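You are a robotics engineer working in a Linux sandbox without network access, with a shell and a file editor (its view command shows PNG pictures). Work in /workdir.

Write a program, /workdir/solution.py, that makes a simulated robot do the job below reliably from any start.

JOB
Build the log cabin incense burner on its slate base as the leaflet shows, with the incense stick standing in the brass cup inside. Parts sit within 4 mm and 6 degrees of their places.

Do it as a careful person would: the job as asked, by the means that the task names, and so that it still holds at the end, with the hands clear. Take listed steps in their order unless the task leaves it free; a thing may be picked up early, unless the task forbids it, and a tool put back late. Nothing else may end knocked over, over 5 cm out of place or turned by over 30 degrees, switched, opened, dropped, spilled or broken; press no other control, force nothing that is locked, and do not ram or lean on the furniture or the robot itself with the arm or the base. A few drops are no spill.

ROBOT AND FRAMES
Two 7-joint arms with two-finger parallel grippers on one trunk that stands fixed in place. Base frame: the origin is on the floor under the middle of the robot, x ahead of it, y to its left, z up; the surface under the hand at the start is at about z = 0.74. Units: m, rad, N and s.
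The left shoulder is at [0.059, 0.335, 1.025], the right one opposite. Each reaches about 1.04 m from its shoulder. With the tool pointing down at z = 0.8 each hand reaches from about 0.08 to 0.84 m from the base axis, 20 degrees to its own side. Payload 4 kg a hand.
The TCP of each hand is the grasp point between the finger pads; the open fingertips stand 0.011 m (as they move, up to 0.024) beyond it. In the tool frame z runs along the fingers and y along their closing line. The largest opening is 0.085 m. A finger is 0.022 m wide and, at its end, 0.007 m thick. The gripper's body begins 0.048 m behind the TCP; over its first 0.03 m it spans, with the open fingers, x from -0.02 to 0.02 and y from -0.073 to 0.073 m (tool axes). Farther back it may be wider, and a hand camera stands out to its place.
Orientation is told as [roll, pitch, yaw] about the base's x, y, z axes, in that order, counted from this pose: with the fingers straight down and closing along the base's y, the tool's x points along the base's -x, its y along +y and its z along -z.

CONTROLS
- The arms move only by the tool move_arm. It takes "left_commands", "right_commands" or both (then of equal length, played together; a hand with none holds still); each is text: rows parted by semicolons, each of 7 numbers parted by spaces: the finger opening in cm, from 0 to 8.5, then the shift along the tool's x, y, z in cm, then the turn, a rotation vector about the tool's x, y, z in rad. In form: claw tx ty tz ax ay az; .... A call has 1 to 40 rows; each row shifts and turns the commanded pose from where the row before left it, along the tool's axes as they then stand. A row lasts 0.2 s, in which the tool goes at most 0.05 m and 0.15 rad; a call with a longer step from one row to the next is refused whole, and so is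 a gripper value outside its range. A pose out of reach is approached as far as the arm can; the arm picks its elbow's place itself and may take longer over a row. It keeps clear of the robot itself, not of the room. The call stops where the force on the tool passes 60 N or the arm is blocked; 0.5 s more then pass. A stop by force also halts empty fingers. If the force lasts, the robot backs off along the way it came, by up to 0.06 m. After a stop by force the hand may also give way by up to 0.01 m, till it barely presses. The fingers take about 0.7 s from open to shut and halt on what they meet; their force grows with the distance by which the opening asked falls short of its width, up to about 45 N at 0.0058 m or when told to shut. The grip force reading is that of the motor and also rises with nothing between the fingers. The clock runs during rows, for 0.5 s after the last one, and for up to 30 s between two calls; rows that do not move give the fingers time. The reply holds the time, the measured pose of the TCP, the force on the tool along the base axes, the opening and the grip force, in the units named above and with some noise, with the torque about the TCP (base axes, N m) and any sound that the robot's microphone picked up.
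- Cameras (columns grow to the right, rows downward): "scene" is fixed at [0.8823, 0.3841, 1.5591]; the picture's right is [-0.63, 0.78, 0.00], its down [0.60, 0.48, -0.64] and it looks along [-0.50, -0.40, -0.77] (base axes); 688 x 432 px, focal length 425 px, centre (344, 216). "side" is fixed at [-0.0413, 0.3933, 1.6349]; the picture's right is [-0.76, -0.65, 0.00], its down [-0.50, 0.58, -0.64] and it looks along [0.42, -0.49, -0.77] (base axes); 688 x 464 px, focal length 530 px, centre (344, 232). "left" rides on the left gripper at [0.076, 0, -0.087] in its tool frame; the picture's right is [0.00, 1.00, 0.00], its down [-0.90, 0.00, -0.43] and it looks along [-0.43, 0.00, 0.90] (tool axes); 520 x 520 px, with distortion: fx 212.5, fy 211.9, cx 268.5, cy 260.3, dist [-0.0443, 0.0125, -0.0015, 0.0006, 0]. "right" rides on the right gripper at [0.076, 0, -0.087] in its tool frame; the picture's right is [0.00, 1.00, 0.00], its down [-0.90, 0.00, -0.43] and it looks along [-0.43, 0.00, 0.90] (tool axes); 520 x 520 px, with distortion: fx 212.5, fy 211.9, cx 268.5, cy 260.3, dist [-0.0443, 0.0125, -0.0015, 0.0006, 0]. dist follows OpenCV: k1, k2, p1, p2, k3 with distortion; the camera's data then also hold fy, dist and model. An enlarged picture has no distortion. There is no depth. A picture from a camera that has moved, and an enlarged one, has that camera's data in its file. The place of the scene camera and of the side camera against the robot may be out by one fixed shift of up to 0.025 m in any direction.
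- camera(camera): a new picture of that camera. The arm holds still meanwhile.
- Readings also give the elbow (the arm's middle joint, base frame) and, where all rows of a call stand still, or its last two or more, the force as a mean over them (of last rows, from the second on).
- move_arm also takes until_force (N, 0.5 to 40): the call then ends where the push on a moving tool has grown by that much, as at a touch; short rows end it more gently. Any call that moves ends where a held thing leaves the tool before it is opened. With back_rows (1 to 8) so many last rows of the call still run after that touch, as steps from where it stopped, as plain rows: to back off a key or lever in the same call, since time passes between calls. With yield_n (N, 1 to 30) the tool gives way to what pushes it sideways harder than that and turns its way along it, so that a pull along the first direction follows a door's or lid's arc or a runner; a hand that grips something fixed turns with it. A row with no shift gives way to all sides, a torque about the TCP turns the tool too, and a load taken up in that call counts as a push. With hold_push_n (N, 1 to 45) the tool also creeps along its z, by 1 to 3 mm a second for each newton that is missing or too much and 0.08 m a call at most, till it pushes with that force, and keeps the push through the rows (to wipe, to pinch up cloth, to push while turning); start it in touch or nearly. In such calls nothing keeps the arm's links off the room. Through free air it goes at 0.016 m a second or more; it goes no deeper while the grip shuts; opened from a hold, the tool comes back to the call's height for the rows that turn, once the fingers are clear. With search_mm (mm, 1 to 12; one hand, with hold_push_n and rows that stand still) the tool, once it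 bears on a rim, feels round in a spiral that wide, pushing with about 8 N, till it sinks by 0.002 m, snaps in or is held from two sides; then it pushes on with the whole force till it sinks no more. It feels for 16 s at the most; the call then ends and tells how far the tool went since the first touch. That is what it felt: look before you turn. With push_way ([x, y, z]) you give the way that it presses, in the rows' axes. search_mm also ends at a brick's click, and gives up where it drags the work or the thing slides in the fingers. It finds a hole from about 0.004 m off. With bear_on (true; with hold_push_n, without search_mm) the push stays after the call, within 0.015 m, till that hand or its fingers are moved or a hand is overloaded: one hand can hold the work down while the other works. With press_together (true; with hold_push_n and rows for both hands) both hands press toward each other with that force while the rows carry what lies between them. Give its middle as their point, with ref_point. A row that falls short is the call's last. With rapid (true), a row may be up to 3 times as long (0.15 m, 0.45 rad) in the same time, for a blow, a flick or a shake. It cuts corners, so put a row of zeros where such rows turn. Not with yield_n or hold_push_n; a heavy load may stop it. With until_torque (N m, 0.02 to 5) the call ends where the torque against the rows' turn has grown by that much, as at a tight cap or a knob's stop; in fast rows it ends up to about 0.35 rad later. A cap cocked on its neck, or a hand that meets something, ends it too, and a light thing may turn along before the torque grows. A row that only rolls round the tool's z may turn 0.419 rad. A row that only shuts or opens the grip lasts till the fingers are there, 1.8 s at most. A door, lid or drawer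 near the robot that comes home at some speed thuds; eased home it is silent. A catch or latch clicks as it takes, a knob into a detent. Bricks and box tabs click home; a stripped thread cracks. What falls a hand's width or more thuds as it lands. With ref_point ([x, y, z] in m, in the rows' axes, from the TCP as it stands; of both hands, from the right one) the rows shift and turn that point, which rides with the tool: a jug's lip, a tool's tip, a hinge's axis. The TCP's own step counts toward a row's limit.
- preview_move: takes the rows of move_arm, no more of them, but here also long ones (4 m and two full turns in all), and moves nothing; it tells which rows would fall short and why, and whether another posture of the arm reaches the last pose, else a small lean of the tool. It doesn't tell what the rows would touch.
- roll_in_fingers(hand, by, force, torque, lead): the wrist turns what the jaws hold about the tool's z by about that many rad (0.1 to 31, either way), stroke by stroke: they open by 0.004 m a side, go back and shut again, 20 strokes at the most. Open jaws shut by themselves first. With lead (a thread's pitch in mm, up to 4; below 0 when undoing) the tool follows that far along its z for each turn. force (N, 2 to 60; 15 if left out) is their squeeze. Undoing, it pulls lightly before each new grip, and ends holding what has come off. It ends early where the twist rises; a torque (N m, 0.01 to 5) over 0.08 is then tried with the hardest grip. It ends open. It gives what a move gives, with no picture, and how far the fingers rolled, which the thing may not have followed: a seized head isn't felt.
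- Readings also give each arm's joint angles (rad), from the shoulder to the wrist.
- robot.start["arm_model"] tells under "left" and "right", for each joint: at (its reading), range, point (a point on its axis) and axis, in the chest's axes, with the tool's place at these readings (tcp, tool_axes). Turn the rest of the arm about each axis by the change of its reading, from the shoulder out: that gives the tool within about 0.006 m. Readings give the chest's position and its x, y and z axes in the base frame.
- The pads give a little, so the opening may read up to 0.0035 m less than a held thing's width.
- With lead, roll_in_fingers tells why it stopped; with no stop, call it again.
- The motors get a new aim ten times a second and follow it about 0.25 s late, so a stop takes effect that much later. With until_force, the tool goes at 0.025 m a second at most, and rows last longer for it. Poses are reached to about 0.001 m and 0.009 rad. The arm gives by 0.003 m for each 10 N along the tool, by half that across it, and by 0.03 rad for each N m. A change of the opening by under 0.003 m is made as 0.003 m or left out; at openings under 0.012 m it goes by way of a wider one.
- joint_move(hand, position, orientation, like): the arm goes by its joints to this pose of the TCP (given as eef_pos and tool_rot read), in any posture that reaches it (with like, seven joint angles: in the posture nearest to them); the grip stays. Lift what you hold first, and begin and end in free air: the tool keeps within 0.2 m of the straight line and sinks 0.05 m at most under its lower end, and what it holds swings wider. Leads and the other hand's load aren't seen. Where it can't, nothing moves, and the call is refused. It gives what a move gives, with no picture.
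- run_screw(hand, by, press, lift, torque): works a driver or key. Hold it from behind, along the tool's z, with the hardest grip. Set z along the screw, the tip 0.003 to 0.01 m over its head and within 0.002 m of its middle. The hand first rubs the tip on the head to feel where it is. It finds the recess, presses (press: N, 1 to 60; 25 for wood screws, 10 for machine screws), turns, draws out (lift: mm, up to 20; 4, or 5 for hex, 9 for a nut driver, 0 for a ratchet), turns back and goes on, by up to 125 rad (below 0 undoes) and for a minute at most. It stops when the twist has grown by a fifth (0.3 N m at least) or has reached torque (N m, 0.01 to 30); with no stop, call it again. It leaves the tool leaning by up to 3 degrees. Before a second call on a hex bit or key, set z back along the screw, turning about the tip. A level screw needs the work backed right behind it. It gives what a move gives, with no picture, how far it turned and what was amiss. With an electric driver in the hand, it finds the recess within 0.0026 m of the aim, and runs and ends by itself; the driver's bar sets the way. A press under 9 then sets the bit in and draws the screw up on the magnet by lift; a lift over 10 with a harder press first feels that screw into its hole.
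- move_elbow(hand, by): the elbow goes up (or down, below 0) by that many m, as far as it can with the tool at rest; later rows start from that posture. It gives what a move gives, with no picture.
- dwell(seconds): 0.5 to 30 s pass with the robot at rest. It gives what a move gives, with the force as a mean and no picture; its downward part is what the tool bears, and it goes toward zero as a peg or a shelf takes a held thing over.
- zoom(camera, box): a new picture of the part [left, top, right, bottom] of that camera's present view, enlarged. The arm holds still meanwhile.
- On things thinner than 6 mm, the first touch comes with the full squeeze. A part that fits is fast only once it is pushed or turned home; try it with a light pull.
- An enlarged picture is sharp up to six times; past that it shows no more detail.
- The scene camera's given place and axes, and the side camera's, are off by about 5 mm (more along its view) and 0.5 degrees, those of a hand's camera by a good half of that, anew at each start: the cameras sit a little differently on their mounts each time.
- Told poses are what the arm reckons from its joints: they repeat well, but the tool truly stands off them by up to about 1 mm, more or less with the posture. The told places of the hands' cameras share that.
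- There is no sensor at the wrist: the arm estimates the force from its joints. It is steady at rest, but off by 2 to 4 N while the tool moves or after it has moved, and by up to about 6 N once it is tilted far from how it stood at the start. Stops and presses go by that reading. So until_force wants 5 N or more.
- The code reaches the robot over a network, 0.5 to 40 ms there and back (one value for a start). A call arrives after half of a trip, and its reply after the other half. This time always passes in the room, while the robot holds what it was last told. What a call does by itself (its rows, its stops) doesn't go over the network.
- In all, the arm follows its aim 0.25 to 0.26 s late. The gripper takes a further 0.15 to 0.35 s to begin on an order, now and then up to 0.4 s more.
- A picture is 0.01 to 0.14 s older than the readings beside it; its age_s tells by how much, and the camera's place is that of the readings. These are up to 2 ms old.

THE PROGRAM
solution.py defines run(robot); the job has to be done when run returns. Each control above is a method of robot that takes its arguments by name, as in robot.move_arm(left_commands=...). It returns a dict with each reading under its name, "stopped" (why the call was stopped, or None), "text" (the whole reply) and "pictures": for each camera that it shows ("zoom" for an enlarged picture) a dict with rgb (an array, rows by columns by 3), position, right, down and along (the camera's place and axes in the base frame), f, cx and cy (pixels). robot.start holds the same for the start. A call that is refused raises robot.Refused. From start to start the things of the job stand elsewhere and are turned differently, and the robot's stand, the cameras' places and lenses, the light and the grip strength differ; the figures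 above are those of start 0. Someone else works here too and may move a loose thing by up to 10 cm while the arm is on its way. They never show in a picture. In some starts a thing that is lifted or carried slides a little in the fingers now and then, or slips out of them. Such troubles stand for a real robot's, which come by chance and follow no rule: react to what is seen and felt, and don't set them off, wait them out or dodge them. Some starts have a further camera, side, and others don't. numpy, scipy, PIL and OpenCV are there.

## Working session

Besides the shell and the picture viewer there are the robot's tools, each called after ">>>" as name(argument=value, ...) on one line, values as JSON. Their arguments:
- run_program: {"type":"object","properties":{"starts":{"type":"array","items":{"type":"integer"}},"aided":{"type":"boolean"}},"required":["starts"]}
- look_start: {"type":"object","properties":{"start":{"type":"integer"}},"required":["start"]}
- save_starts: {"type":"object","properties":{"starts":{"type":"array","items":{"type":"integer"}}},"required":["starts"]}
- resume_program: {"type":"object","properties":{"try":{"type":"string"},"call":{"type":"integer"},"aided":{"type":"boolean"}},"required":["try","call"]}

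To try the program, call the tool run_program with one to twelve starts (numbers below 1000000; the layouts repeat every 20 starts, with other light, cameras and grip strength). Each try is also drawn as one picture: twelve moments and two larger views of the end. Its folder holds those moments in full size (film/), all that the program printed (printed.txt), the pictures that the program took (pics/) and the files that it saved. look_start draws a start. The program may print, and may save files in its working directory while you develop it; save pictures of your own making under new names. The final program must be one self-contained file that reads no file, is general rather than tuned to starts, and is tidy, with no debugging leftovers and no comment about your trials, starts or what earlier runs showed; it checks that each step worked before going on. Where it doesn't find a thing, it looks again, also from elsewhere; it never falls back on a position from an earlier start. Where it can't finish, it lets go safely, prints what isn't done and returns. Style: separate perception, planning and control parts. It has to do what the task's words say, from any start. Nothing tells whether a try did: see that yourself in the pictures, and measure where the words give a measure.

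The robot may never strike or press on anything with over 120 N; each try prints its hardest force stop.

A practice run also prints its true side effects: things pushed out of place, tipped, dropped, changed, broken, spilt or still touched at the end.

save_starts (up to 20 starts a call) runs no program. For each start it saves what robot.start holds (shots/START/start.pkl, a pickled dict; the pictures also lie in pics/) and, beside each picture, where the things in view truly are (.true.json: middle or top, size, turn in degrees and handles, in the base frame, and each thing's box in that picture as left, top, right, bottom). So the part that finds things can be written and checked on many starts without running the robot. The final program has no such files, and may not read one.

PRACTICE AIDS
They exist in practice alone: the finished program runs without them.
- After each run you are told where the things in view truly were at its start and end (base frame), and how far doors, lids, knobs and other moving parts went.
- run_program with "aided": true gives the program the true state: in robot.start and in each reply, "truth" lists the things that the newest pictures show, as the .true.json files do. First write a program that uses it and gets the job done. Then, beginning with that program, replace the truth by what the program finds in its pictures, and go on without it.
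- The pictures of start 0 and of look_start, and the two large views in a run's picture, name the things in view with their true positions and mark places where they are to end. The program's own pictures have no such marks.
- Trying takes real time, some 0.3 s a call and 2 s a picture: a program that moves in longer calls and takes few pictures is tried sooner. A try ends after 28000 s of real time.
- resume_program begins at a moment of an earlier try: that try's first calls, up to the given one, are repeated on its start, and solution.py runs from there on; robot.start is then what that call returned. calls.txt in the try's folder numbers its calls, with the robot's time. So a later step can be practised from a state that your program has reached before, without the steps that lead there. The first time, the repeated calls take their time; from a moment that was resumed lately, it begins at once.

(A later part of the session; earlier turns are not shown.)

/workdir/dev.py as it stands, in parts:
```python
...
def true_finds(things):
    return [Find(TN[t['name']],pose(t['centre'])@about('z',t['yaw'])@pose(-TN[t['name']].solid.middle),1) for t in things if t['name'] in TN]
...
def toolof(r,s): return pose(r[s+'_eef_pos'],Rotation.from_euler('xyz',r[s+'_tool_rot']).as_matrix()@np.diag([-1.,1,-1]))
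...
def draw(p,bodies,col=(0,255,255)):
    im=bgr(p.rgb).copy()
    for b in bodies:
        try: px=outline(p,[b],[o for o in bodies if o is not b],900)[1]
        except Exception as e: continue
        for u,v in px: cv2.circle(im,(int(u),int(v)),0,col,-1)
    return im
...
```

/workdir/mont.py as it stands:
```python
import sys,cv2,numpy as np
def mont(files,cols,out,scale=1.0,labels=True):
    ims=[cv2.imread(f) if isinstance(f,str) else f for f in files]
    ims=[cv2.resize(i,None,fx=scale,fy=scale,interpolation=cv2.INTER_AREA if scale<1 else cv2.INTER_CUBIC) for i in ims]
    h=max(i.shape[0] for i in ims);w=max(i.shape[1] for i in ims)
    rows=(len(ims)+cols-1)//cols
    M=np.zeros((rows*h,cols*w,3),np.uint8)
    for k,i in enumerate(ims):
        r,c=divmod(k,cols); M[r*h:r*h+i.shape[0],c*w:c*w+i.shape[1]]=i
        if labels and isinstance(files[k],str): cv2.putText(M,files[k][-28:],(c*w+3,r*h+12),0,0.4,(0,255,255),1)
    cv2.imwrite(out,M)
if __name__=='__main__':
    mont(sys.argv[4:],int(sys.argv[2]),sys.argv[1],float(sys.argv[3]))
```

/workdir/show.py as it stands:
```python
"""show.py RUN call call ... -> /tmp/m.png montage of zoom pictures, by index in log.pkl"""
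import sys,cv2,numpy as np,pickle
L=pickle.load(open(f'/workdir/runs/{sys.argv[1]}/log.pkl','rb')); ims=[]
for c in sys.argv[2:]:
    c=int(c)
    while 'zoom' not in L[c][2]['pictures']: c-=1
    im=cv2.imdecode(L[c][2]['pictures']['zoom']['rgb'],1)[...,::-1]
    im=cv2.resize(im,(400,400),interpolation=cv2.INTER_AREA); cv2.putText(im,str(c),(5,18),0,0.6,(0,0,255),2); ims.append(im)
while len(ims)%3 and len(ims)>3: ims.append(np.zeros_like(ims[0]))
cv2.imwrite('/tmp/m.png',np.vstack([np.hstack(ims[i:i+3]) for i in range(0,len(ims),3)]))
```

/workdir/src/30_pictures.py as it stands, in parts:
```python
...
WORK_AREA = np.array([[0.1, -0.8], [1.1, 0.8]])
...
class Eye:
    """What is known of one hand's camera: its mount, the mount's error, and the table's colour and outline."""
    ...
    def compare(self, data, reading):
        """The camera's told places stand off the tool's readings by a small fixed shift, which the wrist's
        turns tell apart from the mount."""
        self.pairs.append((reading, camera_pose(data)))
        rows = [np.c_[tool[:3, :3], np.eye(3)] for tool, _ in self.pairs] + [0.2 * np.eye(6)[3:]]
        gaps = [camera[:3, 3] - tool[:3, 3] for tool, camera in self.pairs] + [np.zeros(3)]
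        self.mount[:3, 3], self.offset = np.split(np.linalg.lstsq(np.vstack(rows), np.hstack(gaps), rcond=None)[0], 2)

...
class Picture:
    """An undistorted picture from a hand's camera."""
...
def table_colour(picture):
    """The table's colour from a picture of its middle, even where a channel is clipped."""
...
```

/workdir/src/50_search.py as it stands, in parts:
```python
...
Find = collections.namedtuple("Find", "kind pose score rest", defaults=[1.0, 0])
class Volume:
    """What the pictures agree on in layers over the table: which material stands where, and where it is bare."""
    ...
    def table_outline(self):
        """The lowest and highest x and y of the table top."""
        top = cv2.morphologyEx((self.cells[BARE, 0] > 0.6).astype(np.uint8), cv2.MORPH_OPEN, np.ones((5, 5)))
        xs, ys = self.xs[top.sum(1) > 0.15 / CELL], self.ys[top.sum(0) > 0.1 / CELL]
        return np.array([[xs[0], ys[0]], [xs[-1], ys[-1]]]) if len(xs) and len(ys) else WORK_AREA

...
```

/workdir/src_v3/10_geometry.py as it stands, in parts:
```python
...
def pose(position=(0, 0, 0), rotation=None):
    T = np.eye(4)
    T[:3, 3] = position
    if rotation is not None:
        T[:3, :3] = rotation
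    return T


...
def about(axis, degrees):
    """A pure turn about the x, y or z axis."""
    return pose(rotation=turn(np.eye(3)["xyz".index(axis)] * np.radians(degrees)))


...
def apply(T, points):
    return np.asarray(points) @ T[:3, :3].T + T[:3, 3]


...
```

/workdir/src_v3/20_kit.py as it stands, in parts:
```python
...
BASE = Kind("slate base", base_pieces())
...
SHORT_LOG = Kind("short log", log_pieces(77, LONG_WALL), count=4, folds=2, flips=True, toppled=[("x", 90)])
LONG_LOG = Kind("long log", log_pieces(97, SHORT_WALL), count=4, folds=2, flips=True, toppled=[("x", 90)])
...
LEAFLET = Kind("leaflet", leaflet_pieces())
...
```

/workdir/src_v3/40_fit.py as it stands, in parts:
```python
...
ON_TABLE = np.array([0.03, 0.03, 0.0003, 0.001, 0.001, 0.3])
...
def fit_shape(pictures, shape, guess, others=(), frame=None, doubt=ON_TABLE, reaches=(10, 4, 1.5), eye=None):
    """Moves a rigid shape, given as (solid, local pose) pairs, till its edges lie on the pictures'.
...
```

```bash
cd /workdir && grep -v "   fit \|   explain\|search \|move.*True.*sq 0\|stray\|REVIEW" runs/013_start23/trace.txt | cut -c1-230 | head -110
```

```text
  54.9 #30 PICK 0s left incense stick 0.85 [360 -151 755] r0; of 240 z [-0.00 0.00 -1.00] open 28 cost 0.6
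  74.1 #36   grasp #1 gap 14.0 sq 28
  76.7 #38 DROP incense stick row 5 at [564 -88 889]
  78.0 #39 TROUBLE the incense stick slipped out of the fingers [564 -88 890] 3.9s after grasp []
  93.7 #49 reviewed 2s built 0 missing [] incense stick 0.69 [476 -141 763] rNone up[0.75 -0.66 0.03]; TRUE incensestick [475 -139 763] y111.0 t90
  93.7 #49 PICK 0s none 240
  93.7 #49 PICK 0s left incense stick 0.69 [476 -141 763] rNone up[0.75 -0.66 0.03]; of 23040 z [0.60 0.31 -0.74] open 28 cost 8.6
 112.8 #56   grasp #2 gap 14.0 sq 25
 112.8 #57 LANDING 0s incense stick 1.00 [396 -60 755] r0;
 119.6 #61   move left False stopped in row 1 (left hand): the force on the tool changed by as much as was asked; the c left [0.4 -0.1 -1.0] 0.3deg F [1.5 1.4 0.5] gap 14.0 sq 25
 137.1 #73 reviewed 1s built 0 missing [] TRUE
 137.1 #73 PICK 0s right incense stick 0.93 [394 -60 755] r0; of 240 z [-0.00 -0.00 -1.00] open 28 cost 0.5
 145.2 #79   grasp #3 gap 14.0 sq 26
 151.4 #87   move right True  left [-0.4 -0.2 -0.4] 0.3deg F [-1.0 -0.1 -0.3] gap 13.6 sq 26
 154.1 #90 PICK 0s right short log 0.93 [529 -542 753] r0; of 168 z [-0.00 0.00 -1.00] open 40 cost 0.5
 162.4 #96   grasp #4 gap 26.0 sq 33
 165.4 #98 DROP short log row 7 at [548 -241 881]
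 166.5 #99 TROUBLE the short log slipped out of the fingers [548 -241 881] 4.1s after grasp []
 176.7 #108 reviewed 7s built 1 missing [] short log 0.92 [416 -267 754] r1 up[-0.00 1.00 0.00]; TRUE shortlog [416 -266 753] y-7.0 t90 shortlog [517 -277 754] y106.0 t135
 176.7 #108 PICK 0s right short log 0.97 [437 -371 753] r0; of 168 z [-0.00 0.00 -1.00] open 40 cost 0.8
 192.2 #114   grasp #5 gap 26.0 sq 34
 198.9 #122   move right True  left [-0.8 -0.1 -1.7] 0.4deg F [-1.6 0.6 4.9] gap 26.0 sq 33
 202.0 #125 PICK 0s right short log 0.89 [407 -508 754] r0; of 168 z [0.00 0.00 -1.00] open 40 cost 0.7
 209.8 #131   grasp #6 gap 26.0 sq 33
 212.7 #133 DROP short log row 6 at [489 -262 881]
 213.9 #134 TROUBLE the short log slipped out of the fingers [489 -262 881] 4.1s after grasp []
 223.7 #143 reviewed 4s built 2 missing [] short log 0.92 [416 -267 754] r1 up[-0.00 1.00 -0.00]; short log 0.71 [362 -339 767] rNone up[-0.17 -0.03 0.99]; TRUE shortlog [362 -338 766] y93.0 t170 shortlog [416 -266 753] y-8.0 t90 
 223.7 #143 PICK 0s right short log 0.71 [362 -339 767] rNone up[-0.17 -0.03 0.99]; of 168 z [-0.04 0.17 -0.99] open 40 cost 1.1
 237.2 #149   grasp #7 gap 27.6 sq 42
 244.8 #157   move right True  left [0.0 -0.5 0.6] 0.3deg F [-1.7 1.2 2.1] gap 26.0 sq 35
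 247.5 #160 PICK 0s right long log 0.90 [352 154 754] r0; of 168 z [0.00 -0.00 -1.00] open 40 cost 0.5
 256.2 #166   grasp #8 gap 26.0 sq 34
 258.5 #168 DROP long log row 4 at [444 21 879]
 259.8 #169 TROUBLE the long log slipped out of the fingers [444 21 879] 3.6s after grasp []
 269.9 #178 reviewed 3s built 3 missing ['long log'] short log 0.92 [416 -267 754] r1 up[-0.00 1.00 -0.00]; TRUE shortlog [572 -17 769] y172.0 t180
 280.4 #186 reviewed 3s built 3 missing ['long log'] short log 0.92 [416 -267 754] r1 up[-0.00 1.00 -0.00]; TRUE shortlog [572 -17 769] y172.0 t180
 290.1 #194 reviewed 3s built 3 missing ['long log'] short log 0.92 [416 -267 754] r1 up[-0.00 1.00 -0.00]; TRUE shortlog [572 -17 769] y172.0 t180
 306.6 #203 reviewed 2s built 3 missing ['long log'] short log 0.92 [416 -267 754] r1 up[-0.00 1.00 -0.00]; TRUE
 320.9 #212 reviewed 2s built 3 missing ['long log'] short log 0.95 [416 -266 754] r1 up[-0.00 1.00 0.00]; TRUE shortlog [416 -266 753] y-8.0 t90 shortlog [518 -277 754] y107.0 t135
 334.1 #221 reviewed 3s built 3 missing ['long log'] short log 0.95 [416 -266 754] r1 up[-0.00 1.00 0.00]; TRUE
 348.5 #230 reviewed 4s built 3 missing ['long log'] short log 0.90 [416 -268 754] r1 up[-0.00 1.00 0.00]; TRUE shortlog [572 -17 769] y172.0 t180 shortlog [416 -266 753] y-8.0 t90 shortlog [518 -277 754] y107.0 t135
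 361.8 #239 reviewed 2s built 3 missing ['long log'] short log 0.90 [416 -268 754] r1 up[-0.00 1.00 0.00]; TRUE
 371.4 #247 reviewed 2s built 3 missing ['long log'] short log 0.90 [416 -268 754] r1 up[-0.00 1.00 0.00]; TRUE
 383.1 #256 reviewed 2s built 3 missing ['long log'] short log 0.90 [416 -268 754] r1 up[-0.00 1.00 0.00]; TRUE shortlog [416 -266 753] y-8.0 t90
 393.0 #264 reviewed 2s built 3 missing ['long log'] short log 0.90 [416 -268 754] r1 up[-0.00 1.00 0.00]; TRUE shortlog [518 -277 754] y107.0 t135
 393.0 #264 PICK 0s right long log 0.57 [438 172 753] r0; of 168 z [-0.00 -0.00 -1.00] open 40 cost 0.4
 405.0 #270   grasp #9 gap 26.0 sq 33
 411.8 #278   move right True  left [-0.4 -0.9 -1.1] 0.1deg F [-1.8 0.1 3.9] gap 26.0 sq 34
 424.4 #290 reviewed 3s built 4 missing ['long log'] short log 0.90 [416 -268 754] r1 up[-0.00 1.00 0.00]; TRUE shortlog [572 -17 769] y172.0 t180
 438.9 #299 reviewed 2s built 4 missing ['long log'] short log 0.90 [416 -268 754] r1 up[-0.00 1.00 0.00]; TRUE
 453.1 #308 reviewed 2s built 4 missing ['long log'] short log 0.96 [416 -267 754] r1 up[-0.00 1.00 0.00]; TRUE shortlog [416 -266 753] y-8.0 t90 shortlog [518 -277 754] y107.0 t135
 466.3 #317 reviewed 2s built 4 missing ['long log'] short log 0.96 [416 -267 754] r1 up[-0.00 1.00 0.00]; TRUE
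 478.4 #326 reviewed 2s built 4 missing ['long log'] short log 0.96 [416 -267 754] r1 up[-0.00 1.00 0.00]; TRUE shortlog [416 -266 753] y-8.0 t90
 489.6 #334 reviewed 3s built 4 missing ['long log'] short log 0.96 [416 -267 754] r1 up[-0.00 1.00 0.00]; TRUE shortlog [572 -17 769] y172.0 t180
 503.8 #343 reviewed 2s built 4 missing ['long log'] short log 0.96 [416 -267 754] r1 up[-0.00 1.00 0.00]; TRUE
 518.2 #352 reviewed 3s built 4 missing ['long log'] short log 0.89 [416 -268 754] r1 up[-0.00 1.00 0.00]; TRUE shortlog [572 -17 769] y172.0 t180 shortlog [416 -266 753] y-8.0 t90 shortlog [518 -277 754] y107.0 t135
 533.5 #361 reviewed 2s built 4 missing ['long log'] short log 0.89 [416 -268 754] r1 up[-0.00 1.00 0.00]; TRUE
 546.4 #370 reviewed 2s built 4 missing ['long log'] short log 0.89 [416 -268 754] r1 up[-0.00 1.00 0.00]; TRUE shortlog [518 -277 754] y107.0 t135
 546.4 #370 PICK 0s right long log 0.67 [522 226 753] r0; of 168 z [-0.01 0.21 -0.98] open 34 cost 2.2
 558.7 #376   grasp #10 gap 26.0 sq 34
 561.4 #378 DROP long log row 5 at [578 24 881]
 562.7 #379 TROUBLE the long log slipped out of the fingers [578 24 881] 4.0s after grasp []
 572.9 #388 reviewed 5s built 4 missing ['long log'] short log 0.89 [416 -268 754] r1 up[-0.00 1.00 0.00]; long log 0.83 [579 66 776] rNone up[0.23 -0.07 0.97]; TRUE shortlog [572 -17 769] y172.0 t180 longlog [580 66 775] y-106.0 
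 585.2 #396 reviewed 3s built 4 missing ['long log'] short log 0.89 [416 -268 754] r1 up[-0.00 1.00 0.00]; long log 0.84 [579 66 776] rNone up[0.23 -0.03 0.97]; TRUE shortlog [572 -17 769] y172.0 t180 longlog [580 66 775] y-106.0 
 596.3 #404 reviewed 3s built 4 missing ['long log'] short log 0.89 [416 -268 754] r1 up[-0.00 1.00 0.00]; long log 0.84 [579 67 776] rNone up[0.24 0.05 0.97]; TRUE shortlog [572 -17 769] y172.0 t180 longlog [580 66 775] y-106.0 t
 611.0 #413 reviewed 3s built 4 missing ['long log'] short log 0.89 [416 -268 754] r1 up[-0.00 1.00 0.00]; long log 0.81 [582 66 776] rNone up[0.23 0.01 0.97]; TRUE longlog [580 66 775] y-106.0 t13
 625.9 #422 reviewed 3s built 4 missing ['long log'] long log 0.81 [582 66 776] rNone up[0.23 0.01 0.97]; short log 0.92 [416 -268 754] r1 up[0.00 1.00 0.00]; TRUE shortlog [572 -17 769] y172.0 t180 shortlog [416 -266 753] y-8.0 t
 640.4 #431 reviewed 2s built 4 missing ['long log'] long log 0.81 [582 66 776] rNone up[0.23 0.01 0.97]; short log 0.92 [416 -268 754] r1 up[0.00 1.00 0.00]; TRUE
 654.6 #440 reviewed 2s built 4 missing ['long log'] long log 0.81 [582 66 776] rNone up[0.23 0.01 0.97]; short log 0.95 [416 -267 754] r1 up[-0.00 1.00 0.00]; TRUE shortlog [416 -266 753] y-8.0 t90 shortlog [518 -277 754] y107.0 
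 668.1 #449 reviewed 2s built 4 missing ['long log'] long log 0.81 [582 66 776] rNone up[0.23 0.01 0.97]; short log 0.95 [416 -267 754] r1 up[-0.00 1.00 0.00]; TRUE
 678.1 #457 reviewed 2s built 4 missing ['long log'] long log 0.81 [582 66 776] rNone up[0.23 0.01 0.97]; short log 0.95 [416 -267 754] r1 up[-0.00 1.00 0.00]; TRUE
 690.6 #466 reviewed 2s built 4 missing ['long log'] long log 0.81 [582 66 776] rNone up[0.23 0.01 0.97]; short log 0.95 [416 -267 754] r1 up[-0.00 1.00 0.00]; TRUE shortlog [518 -277 754] y107.0 t135
 701.0 #474 reviewed 2s built 4 missing ['long log'] long log 0.81 [582 66 776] rNone up[0.23 0.01 0.97]; short log 0.95 [416 -267 754] r1 up[-0.00 1.00 0.00]; TRUE shortlog [416 -266 753] y-8.0 t90
 701.0 #474 PICK 0s right long log 0.81 [582 66 776] rNone up[0.23 0.01 0.97]; of 168 z [0.00 -0.03 -1.00] open 40 cost 0.8
 713.3 #480   grasp #11 gap 26.0 sq 33
 719.7 #488   move right True  left [-0.0 -0.4 -1.3] 0.2deg F [-2.3 0.3 2.8] gap 26.0 sq 34
 734.4 #500 reviewed 3s built 5 missing ['long log'] short log 0.95 [416 -267 754] r1 up[-0.00 1.00 0.00]; TRUE shortlog [572 -17 769] y172.0 t180
 748.7 #509 reviewed 2s built 5 missing ['long log'] short log 0.95 [416 -267 754] r1 up[-0.00 1.00 0.00]; TRUE
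 764.6 #518 reviewed 2s built 5 missing ['long log'] short log 0.96 [416 -266 754] r1 up[-0.00 1.00 -0.00]; TRUE shortlog [416 -266 753] y-8.0 t90 shortlog [518 -277 754] y107.0 t135
 778.5 #527 reviewed 2s built 5 missing ['long log'] short log 0.96 [416 -266 754] r1 up[-0.00 1.00 -0.00]; TRUE
 790.2 #536 reviewed 2s built 5 missing ['long log'] short log 0.96 [416 -266 754] r1 up[-0.00 1.00 -0.00]; TRUE shortlog [416 -266 753] y-8.0 t90
 801.6 #544 reviewed 3s built 5 missing ['long log'] short log 0.96 [416 -266 754] r1 up[-0.00 1.00 -0.00]; TRUE shortlog [572 -17 769] y172.0 t180
 817.5 #553 reviewed 2s built 5 missing ['long log'] short log 0.96 [416 -266 754] r1 up[-0.00 1.00 -0.00]; TRUE
 832.3 #562 reviewed 3s built 5 missing ['long log'] short log 0.90 [416 -268 754] r1 up[-0.00 1.00 0.00]; TRUE shortlog [572 -17 769] y172.0 t180 shortlog [416 -266 753] y-8.0 t90 shortlog [518 -277 754] y107.0 t135
 847.4 #571 reviewed 2s built 5 missing ['long log'] short log 0.90 [416 -268 754] r1 up[-0.00 1.00 0.00]; TRUE
 861.3 #580 reviewed 2s built 5 missing ['long log'] short log 0.90 [416 -268 754] r1 up[-0.00 1.00 0.00]; TRUE shortlog [518 -277 754] y107.0 t135
 861.3 #580 PICK 0s none 168
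 861.3 #580 PICK 0s none 5216
 861.3 #580 ROLL ('right', '[-4.3 -34.7 0.0]')
 884.3 #594 reviewed 6s built 5 missing ['short log'] long log 0.70 [392 -293 754] r1 up[0.00 1.00 0.00]; TRUE shortlog [412 -296 753] y-11.0 t90 shortlog [518 -277 754] y107.0 t135
 897.1 #602 reviewed 10s built 5 missing ['long log'] short log 0.95 [412 -297 754] r1 up[-0.00 1.00 0.00]; TRUE shortlog [412 -296 753] y-11.0 t90 shortlog [518 -277 754] y107.0 t135
 915.1 #610 reviewed 3s built 5 missing ['long log'] short log 0.91 [411 -298 754] r1 up[0.00 1.00 -0.00]; TRUE shortlog [572 -17 769] y172.0 t180 shortlog [412 -296 753] y-11.0 t90 shortlog [518 -277 754] y107.0 t135
 926.7 #618 reviewed 2s built 5 missing ['long log'] short log 0.95 [411 -296 754] r1 up[0.00 1.00 0.00]; TRUE shortlog [412 -296 753] y-11.0 t90
 938.0 #626 reviewed 3s built 5 missing ['long log'] short log 0.95 [411 -296 754] r1 up[0.00 1.00 0.00]; TRUE shortlog [572 -17 769] y172.0 t180
 949.5 #634 reviewed 2s built 5 missing ['long log'] short log 0.95 [411 -296 754] r1 up[0.00 1.00 0.00]; TRUE shortlog [518 -277 754] y107.0 t135
 961.0 #642 reviewed 3s built 5 missing ['long log'] short log 0.95 [411 -296 754] r1 up[0.00 1.00 0.00]; TRUE shortlog [572 -17 769] y172.0 t180
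 977.1 #651 reviewed 2s built 5 missing ['long log'] short log 0.95 [411 -296 754] r1 up[0.00 1.00 0.00]; TRUE
 987.0 #659 reviewed 3s built 5 missing ['long log'] short log 0.95 [411 -296 754] r1 up[0.00 1.00 0.00]; TRUE
 998.1 #667 reviewed 2s built 5 missing ['long log'] short log 0.95 [411 -296 754] r1 up[0.00 1.00 0.00]; TRUE
1007.9 #675 reviewed 2s built 5 missing ['long log'] short log 0.95 [411 -296 754] r1 up[0.00 1.00 0.00]; TRUE
1007.9 #675 PICK 0s right short log 0.82 [518 -278 754] r0; of 168 z [0.00 -0.00 -1.00] open 34 cost 1.2
1021.4 #682   grasp #12 gap 27.6 sq 42
1029.2 #690   move right False stopped in row 3 (right hand): the force on the tool changed by as much as was asked; the  left [-1.4 -0.8 -11.2] 1.0deg F [-2.3 1.2 0.7] gap 27.6 sq 42
1032.5 #694   move right False stopped in row 2 (right hand): the force on the tool changed by as much as was asked; the  left [-1.2 -1.2 -11.6] 0.3deg F [-0.9 0.6 1.1] gap 27.6 sq 42
1035.9 #698   move right False stopped in row 3 (right hand): the force on the tool changed by as much as was asked; the  left [-0.2 -0.8 -11.2] 0.6deg F [-0.8 1.2 1.2] gap 27.6 sq 42
1037.2 #699 TROUBLE the short log does not go into its place [573 -17 807] 15.8s after grasp []
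1037.2 #699 LANDING 0s none
1037.2 #699 LANDING 0s none
1038.7 #700   move right False stopped in row 1 (right hand): the force on the tool changed by as much as was asked; the  left [-1.0 -0.3 -77.9] 0.3deg F [-2.4 1.6 1.3] gap 27.6 sq 41
```

```bash
cd /workdir && sed -n '/#675 PICK/,/#690/p' runs/013_start23/trace.txt | cut -c1-150 | head -24; python3 show.py 013_start23 678 680 683 588 145 147 && cp /tmp/m.png /tmp/m1.png
```

```text
1007.9 #675 PICK 0s right short log 0.82 [518 -278 754] r0; of 168 z [0.00 -0.00 -1.00] open 34 cost 1.2
1016.8 #678    fit fit_with_ret short log s0.69 n359 d [-0.6 0.8 0.8] [0.0 0.0 -0.0]
1018.3 #680    fit fit_with_ret short log s0.63 n356 d [0.2 -0.1 0.6] [-0.0 0.0 -0.1]
1020.3 #681   move right True  left [-0.3 0.3 0.1] 0.3deg F [-2.0 0.9 -0.8] gap 33.5 sq 0
1021.4 #682   grasp #12 gap 27.6 sq 42
1021.4 #683    fit sight_load short log s0.78 n311 d [-0.3 0.7 -2.4] [-0.1 1.0 -0.6]
1021.4 #683    fit sight_load short log s0.78 n304 d [-0.4 0.5 -4.5] [-0.0 0.3 -0.5]
1021.4 #683    fit fit_with_ret short log s0.82 n312 d [-0.3 0.5 -4.1] [-0.2 0.9 -0.6]
1021.4 #683    fit fit_with_ret short log s0.82 n317 d [-0.3 0.5 -14.1] [-0.4 1.0 -0.6]
1021.4 #683    fit fit_with_ret short log s0.83 n315 d [-3.3 0.5 -3.9] [-0.2 -10.5 -0.6]
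1021.4 #683    fit fit_with_ret short log s0.82 n314 d [2.6 0.5 -3.8] [-0.3 12.4 -0.6]
1025.3 #685    fit sight_load short log s0.87 n268 d [-0.1 -0.2 -1.7] [0.0 -0.2 0.1]
1025.3 #685    fit sight_load short log s0.84 n269 d [-0.1 -0.2 -2.2] [0.0 -0.3 0.1]
1025.3 #685    fit fit_with_ret short log s0.83 n269 d [-0.2 -0.2 -2.3] [-0.1 -0.7 0.2]
1025.3 #685    fit fit_with_ret short log s0.80 n223 d [-0.1 -0.1 -1.6] [0.0 -3.2 0.4]
1025.3 #685    fit fit_with_ret short log s0.84 n266 d [-0.1 -0.2 -12.2] [0.1 -0.5 0.1]
1025.3 #685    fit fit_with_ret short log s0.87 n272 d [-2.6 -0.2 -2.2] [0.1 -11.7 0.1]
1025.3 #685    fit fit_with_ret short log s0.84 n266 d [2.3 -0.2 -2.0] [-0.1 10.8 0.1]
1025.3 #686    fit sight_cabin slate base s0.88 n256 d [0.1 0.0 -0.3] [0.1 -0.0 -0.0]
1027.3 #688    fit sight_load short log s0.92 n216 d [0.2 0.2 0.8] [-0.0 0.8 -0.1]
1027.3 #688    fit sight_load short log s0.92 n212 d [0.2 0.2 0.9] [-0.0 0.8 -0.1]
1027.3 #688    fit fit_with_ret short log s0.90 n215 d [0.2 0.2 0.9] [-0.4 1.3 -0.1]
1027.3 #689    fit sight_cabin slate base s0.85 n174 d [0.0 0.3 -0.0] [0.1 -0.0 -0.0]
1029.2 #690   move right False stopped in row 3 (right hand): the force on the tool changed by as much as was asked; the  left [-1.4 -0.8 -11.2] 1.0de
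```

View /tmp/m1.png

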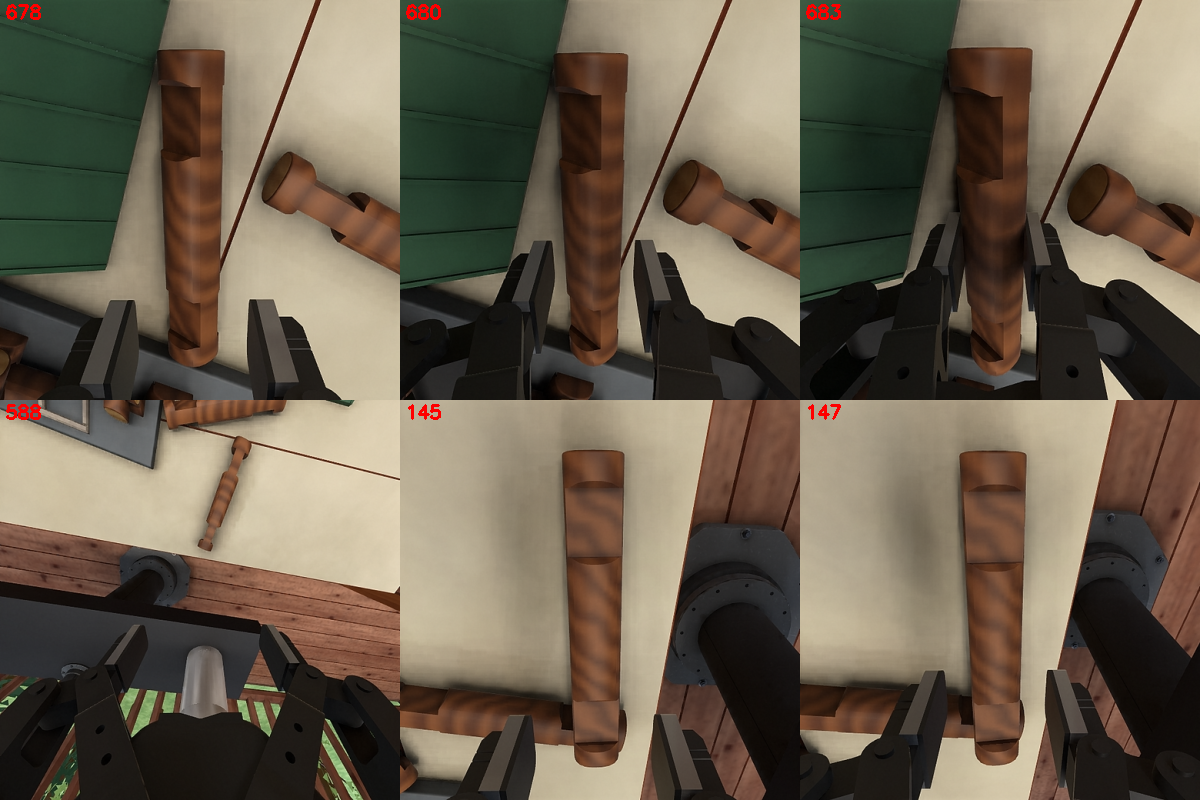

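```bash
cd /workdir && cat > bench2.py <<'EOF'
from dev import *
def load(run,calls):
    """pictures of these log calls, with eyes calibrated as the program would; L is the whole log (pictures undecoded)"""
    L=pickle.load(open(f'runs/{run}/log.pkl','rb')); st=L[0][2]
    eyes={s:Eye(st['pictures'][s],toolof(st,s)) for s in('left','right')}; P={}; seen={}
    for i,(n,k,r) in enumerate(L):
        if 'time_s' in r: last=r
        if i<=31:
            for t in r.get('truth') or []: seen[(t['name'],tuple(t['centre']))]=t
        if n=='zoom':
            s=k['camera']; d=r['pictures']['zoom']; eyes[s].compare(d,toolof(last,s))
            if i<=31 or i in calls:
                P[i]=p=Picture({**d,'rgb':cv2.imdecode(d['rgb'],1)},eyes[s],last[s+'_finger_gap']); p.side=s; p.call=i; p.truth=r.get('truth')
    truth=true_finds(seen.values()); tb=[t for t in truth if t.kind is BASE][0].pose; W=[]
    for s,e in eyes.items():
        mine=[p for p in P.values() if p.side==s][:7]; e.white=table_colour(mine[0])
        f=fit_shape(mine[:4],BASE.shape,tb,eye=e,reaches=(14,7,3,1.5,1.2)); W+=[mine[0]]+mine[4:]
    tab=Volume(W,WORK_AREA,[t for t in truth if t.kind is LEAFLET]).table_outline()
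    for e in eyes.values(): e.table=tab
    return L,P,W,truth,Find(BASE,f.pose)
EOF
cat > t34.py <<'EOF'
from bench2 import *
def rolls(pics,kind,x,y,yaw,others=()):
    out=[]
    for a in range(0,180,15):
        R=about('z',yaw)@about('x',a); T=pose((x/1000,y/1000,0.74-apply(R,kind.hull.points)[:,2].min()))@R
        f=fit_shape(pics,kind.shape,T,others,pose(T[:3,3]),ON_TABLE*[1,1,2,1,1,1],(6,3,1.2)); out.append(f.score)
    return ' '.join('%3.0f'%(100*s) for s in out)
print(' '*22,' '.join('%3d'%a for a in range(0,180,15)))
L,P,W,truth,base=load('013_start23',[*range(100,109),678,680,683,*range(575,600),93,95,111,113])
wide=[P[i] for i in range(100,109) if i in P]
for name,pics,a in (('45 wide',wide,(SHORT_LOG,517,-277,106)),('45 close',[P[678]],(SHORT_LOG,518,-277,107)),('45 closer',[P[680]],(SHORT_LOG,518,-277,107)),
    ('90 wide',wide,(SHORT_LOG,416,-266,-7)),('0 wide',wide,(SHORT_LOG,436,-370,-11)),('0 close',[P[111]],(SHORT_LOG,436,-370,-11)),('0 closer',[P[113]],(SHORT_LOG,436,-370,-11))):
    print('%-22s'%name,rolls(pics,*a))
L,P,W,truth,base=load('013_start26',[*range(249,258),*range(284,293),*range(345,350),*range(360,364),241,243])
for name,pics,a in (('90 wide',[P[i] for i in range(249,258) if i in P],(LONG_LOG,475,244,-126)),('90 close',[P[i] for i in range(345,350) if i in P],(LONG_LOG,475,244,-126)),
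    ('0 wide',[P[i] for i in range(284,293) if i in P],(LONG_LOG,327,313,-117)),('0 wide',[P[i] for i in range(284,293) if i in P],(LONG_LOG,293,383,-91)),('0 close',[P[i] for i in range(360,364) if i in P],(LONG_LOG,327,313,-117))):
    print('%-22s'%name,rolls(pics,*a))
im=[draw(P[i],[(LONG_LOG.solid,pose((.327,.313,.753))@about('z',-117))]) for i in range(284,293) if i in P]
mont(im,2,'/tmp/m.png')
EOF
export OMP_NUM_THREADS=1; python3 t34.py
```

```text
                         0  15  30  45  60  75  90 105 120 135 150 165Traceback (most recent call last):
  File "/workdir/t34.py", line 12, in <module>
    ('90 wide',wide,(SHORT_LOG,416,-266,-7)),('0 wide',wide,(SHORT_LOG,436,-370,-11)),('0 close',[P[111]],(SHORT_LOG,436,-370,-11)),('0 closer',[P[113]],(SHORT_LOG,436,-370,-11))):
                                                                                                  ~^^^^^
KeyError: 111
```

View /tmp/m.png

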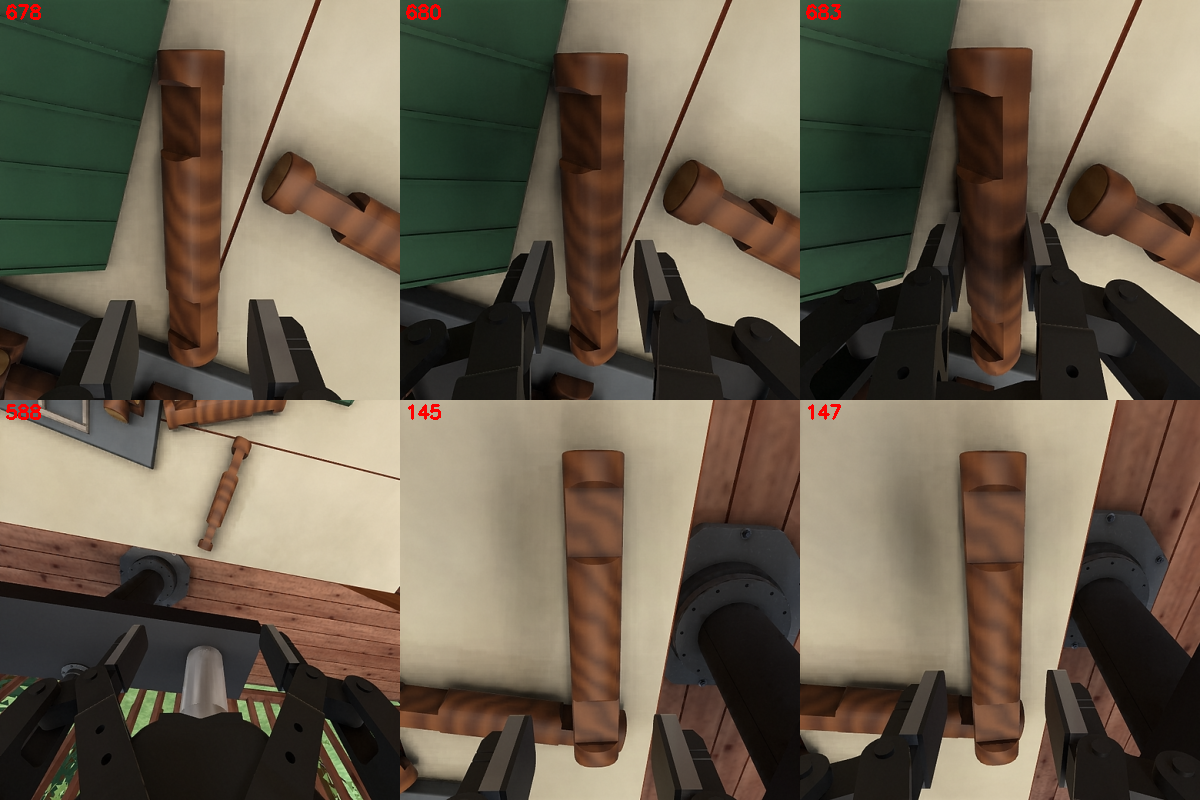

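```bash
cd /workdir && sed -i 's/93,95,111,113\]/*range(109,114)]/; s/\[P\[111\]\]/[P[min(i for i in P if i>108)]]/; s/\[P\[113\]\]/[P[max(i for i in P if i<114)]]/' t34.py && export OMP_NUM_THREADS=1 && python3 t34.py
```

```text
                         0  15  30  45  60  75  90 105 120 135 150 165
45 wide                 78  73  75  77  75  66  66  60  66  75  77  79
45 close                67  90  91  91  67  54  44  59  72  89  89  81
45 closer               62  84  83  85  67  55  44  57  70  78  79  82
90 wide                 84  86  87  85  79  82  91  87  89  85  87  87
0 wide                  96  96  90  84  83  79  92  95  97  94  95  94
0 close                 99  99  98  80  94  72  71  71  92  79  96  99
0 closer                99  99  93  79  88  73  70  73  77  78  92  98
90 wide                 72  68  69  70  59  73  76  72  72  68  61  69
90 close                82  81  76  83  73  80  92  76  81  80  79  80
0 wide                  72  67  69  70  69  65  69  68  69  55  75  76
0 wide                  55  57  57  52  53  55  61  64  63  62  54  53
0 close                 99  98  98  98  95  95  81  81  78  79  91  97
```

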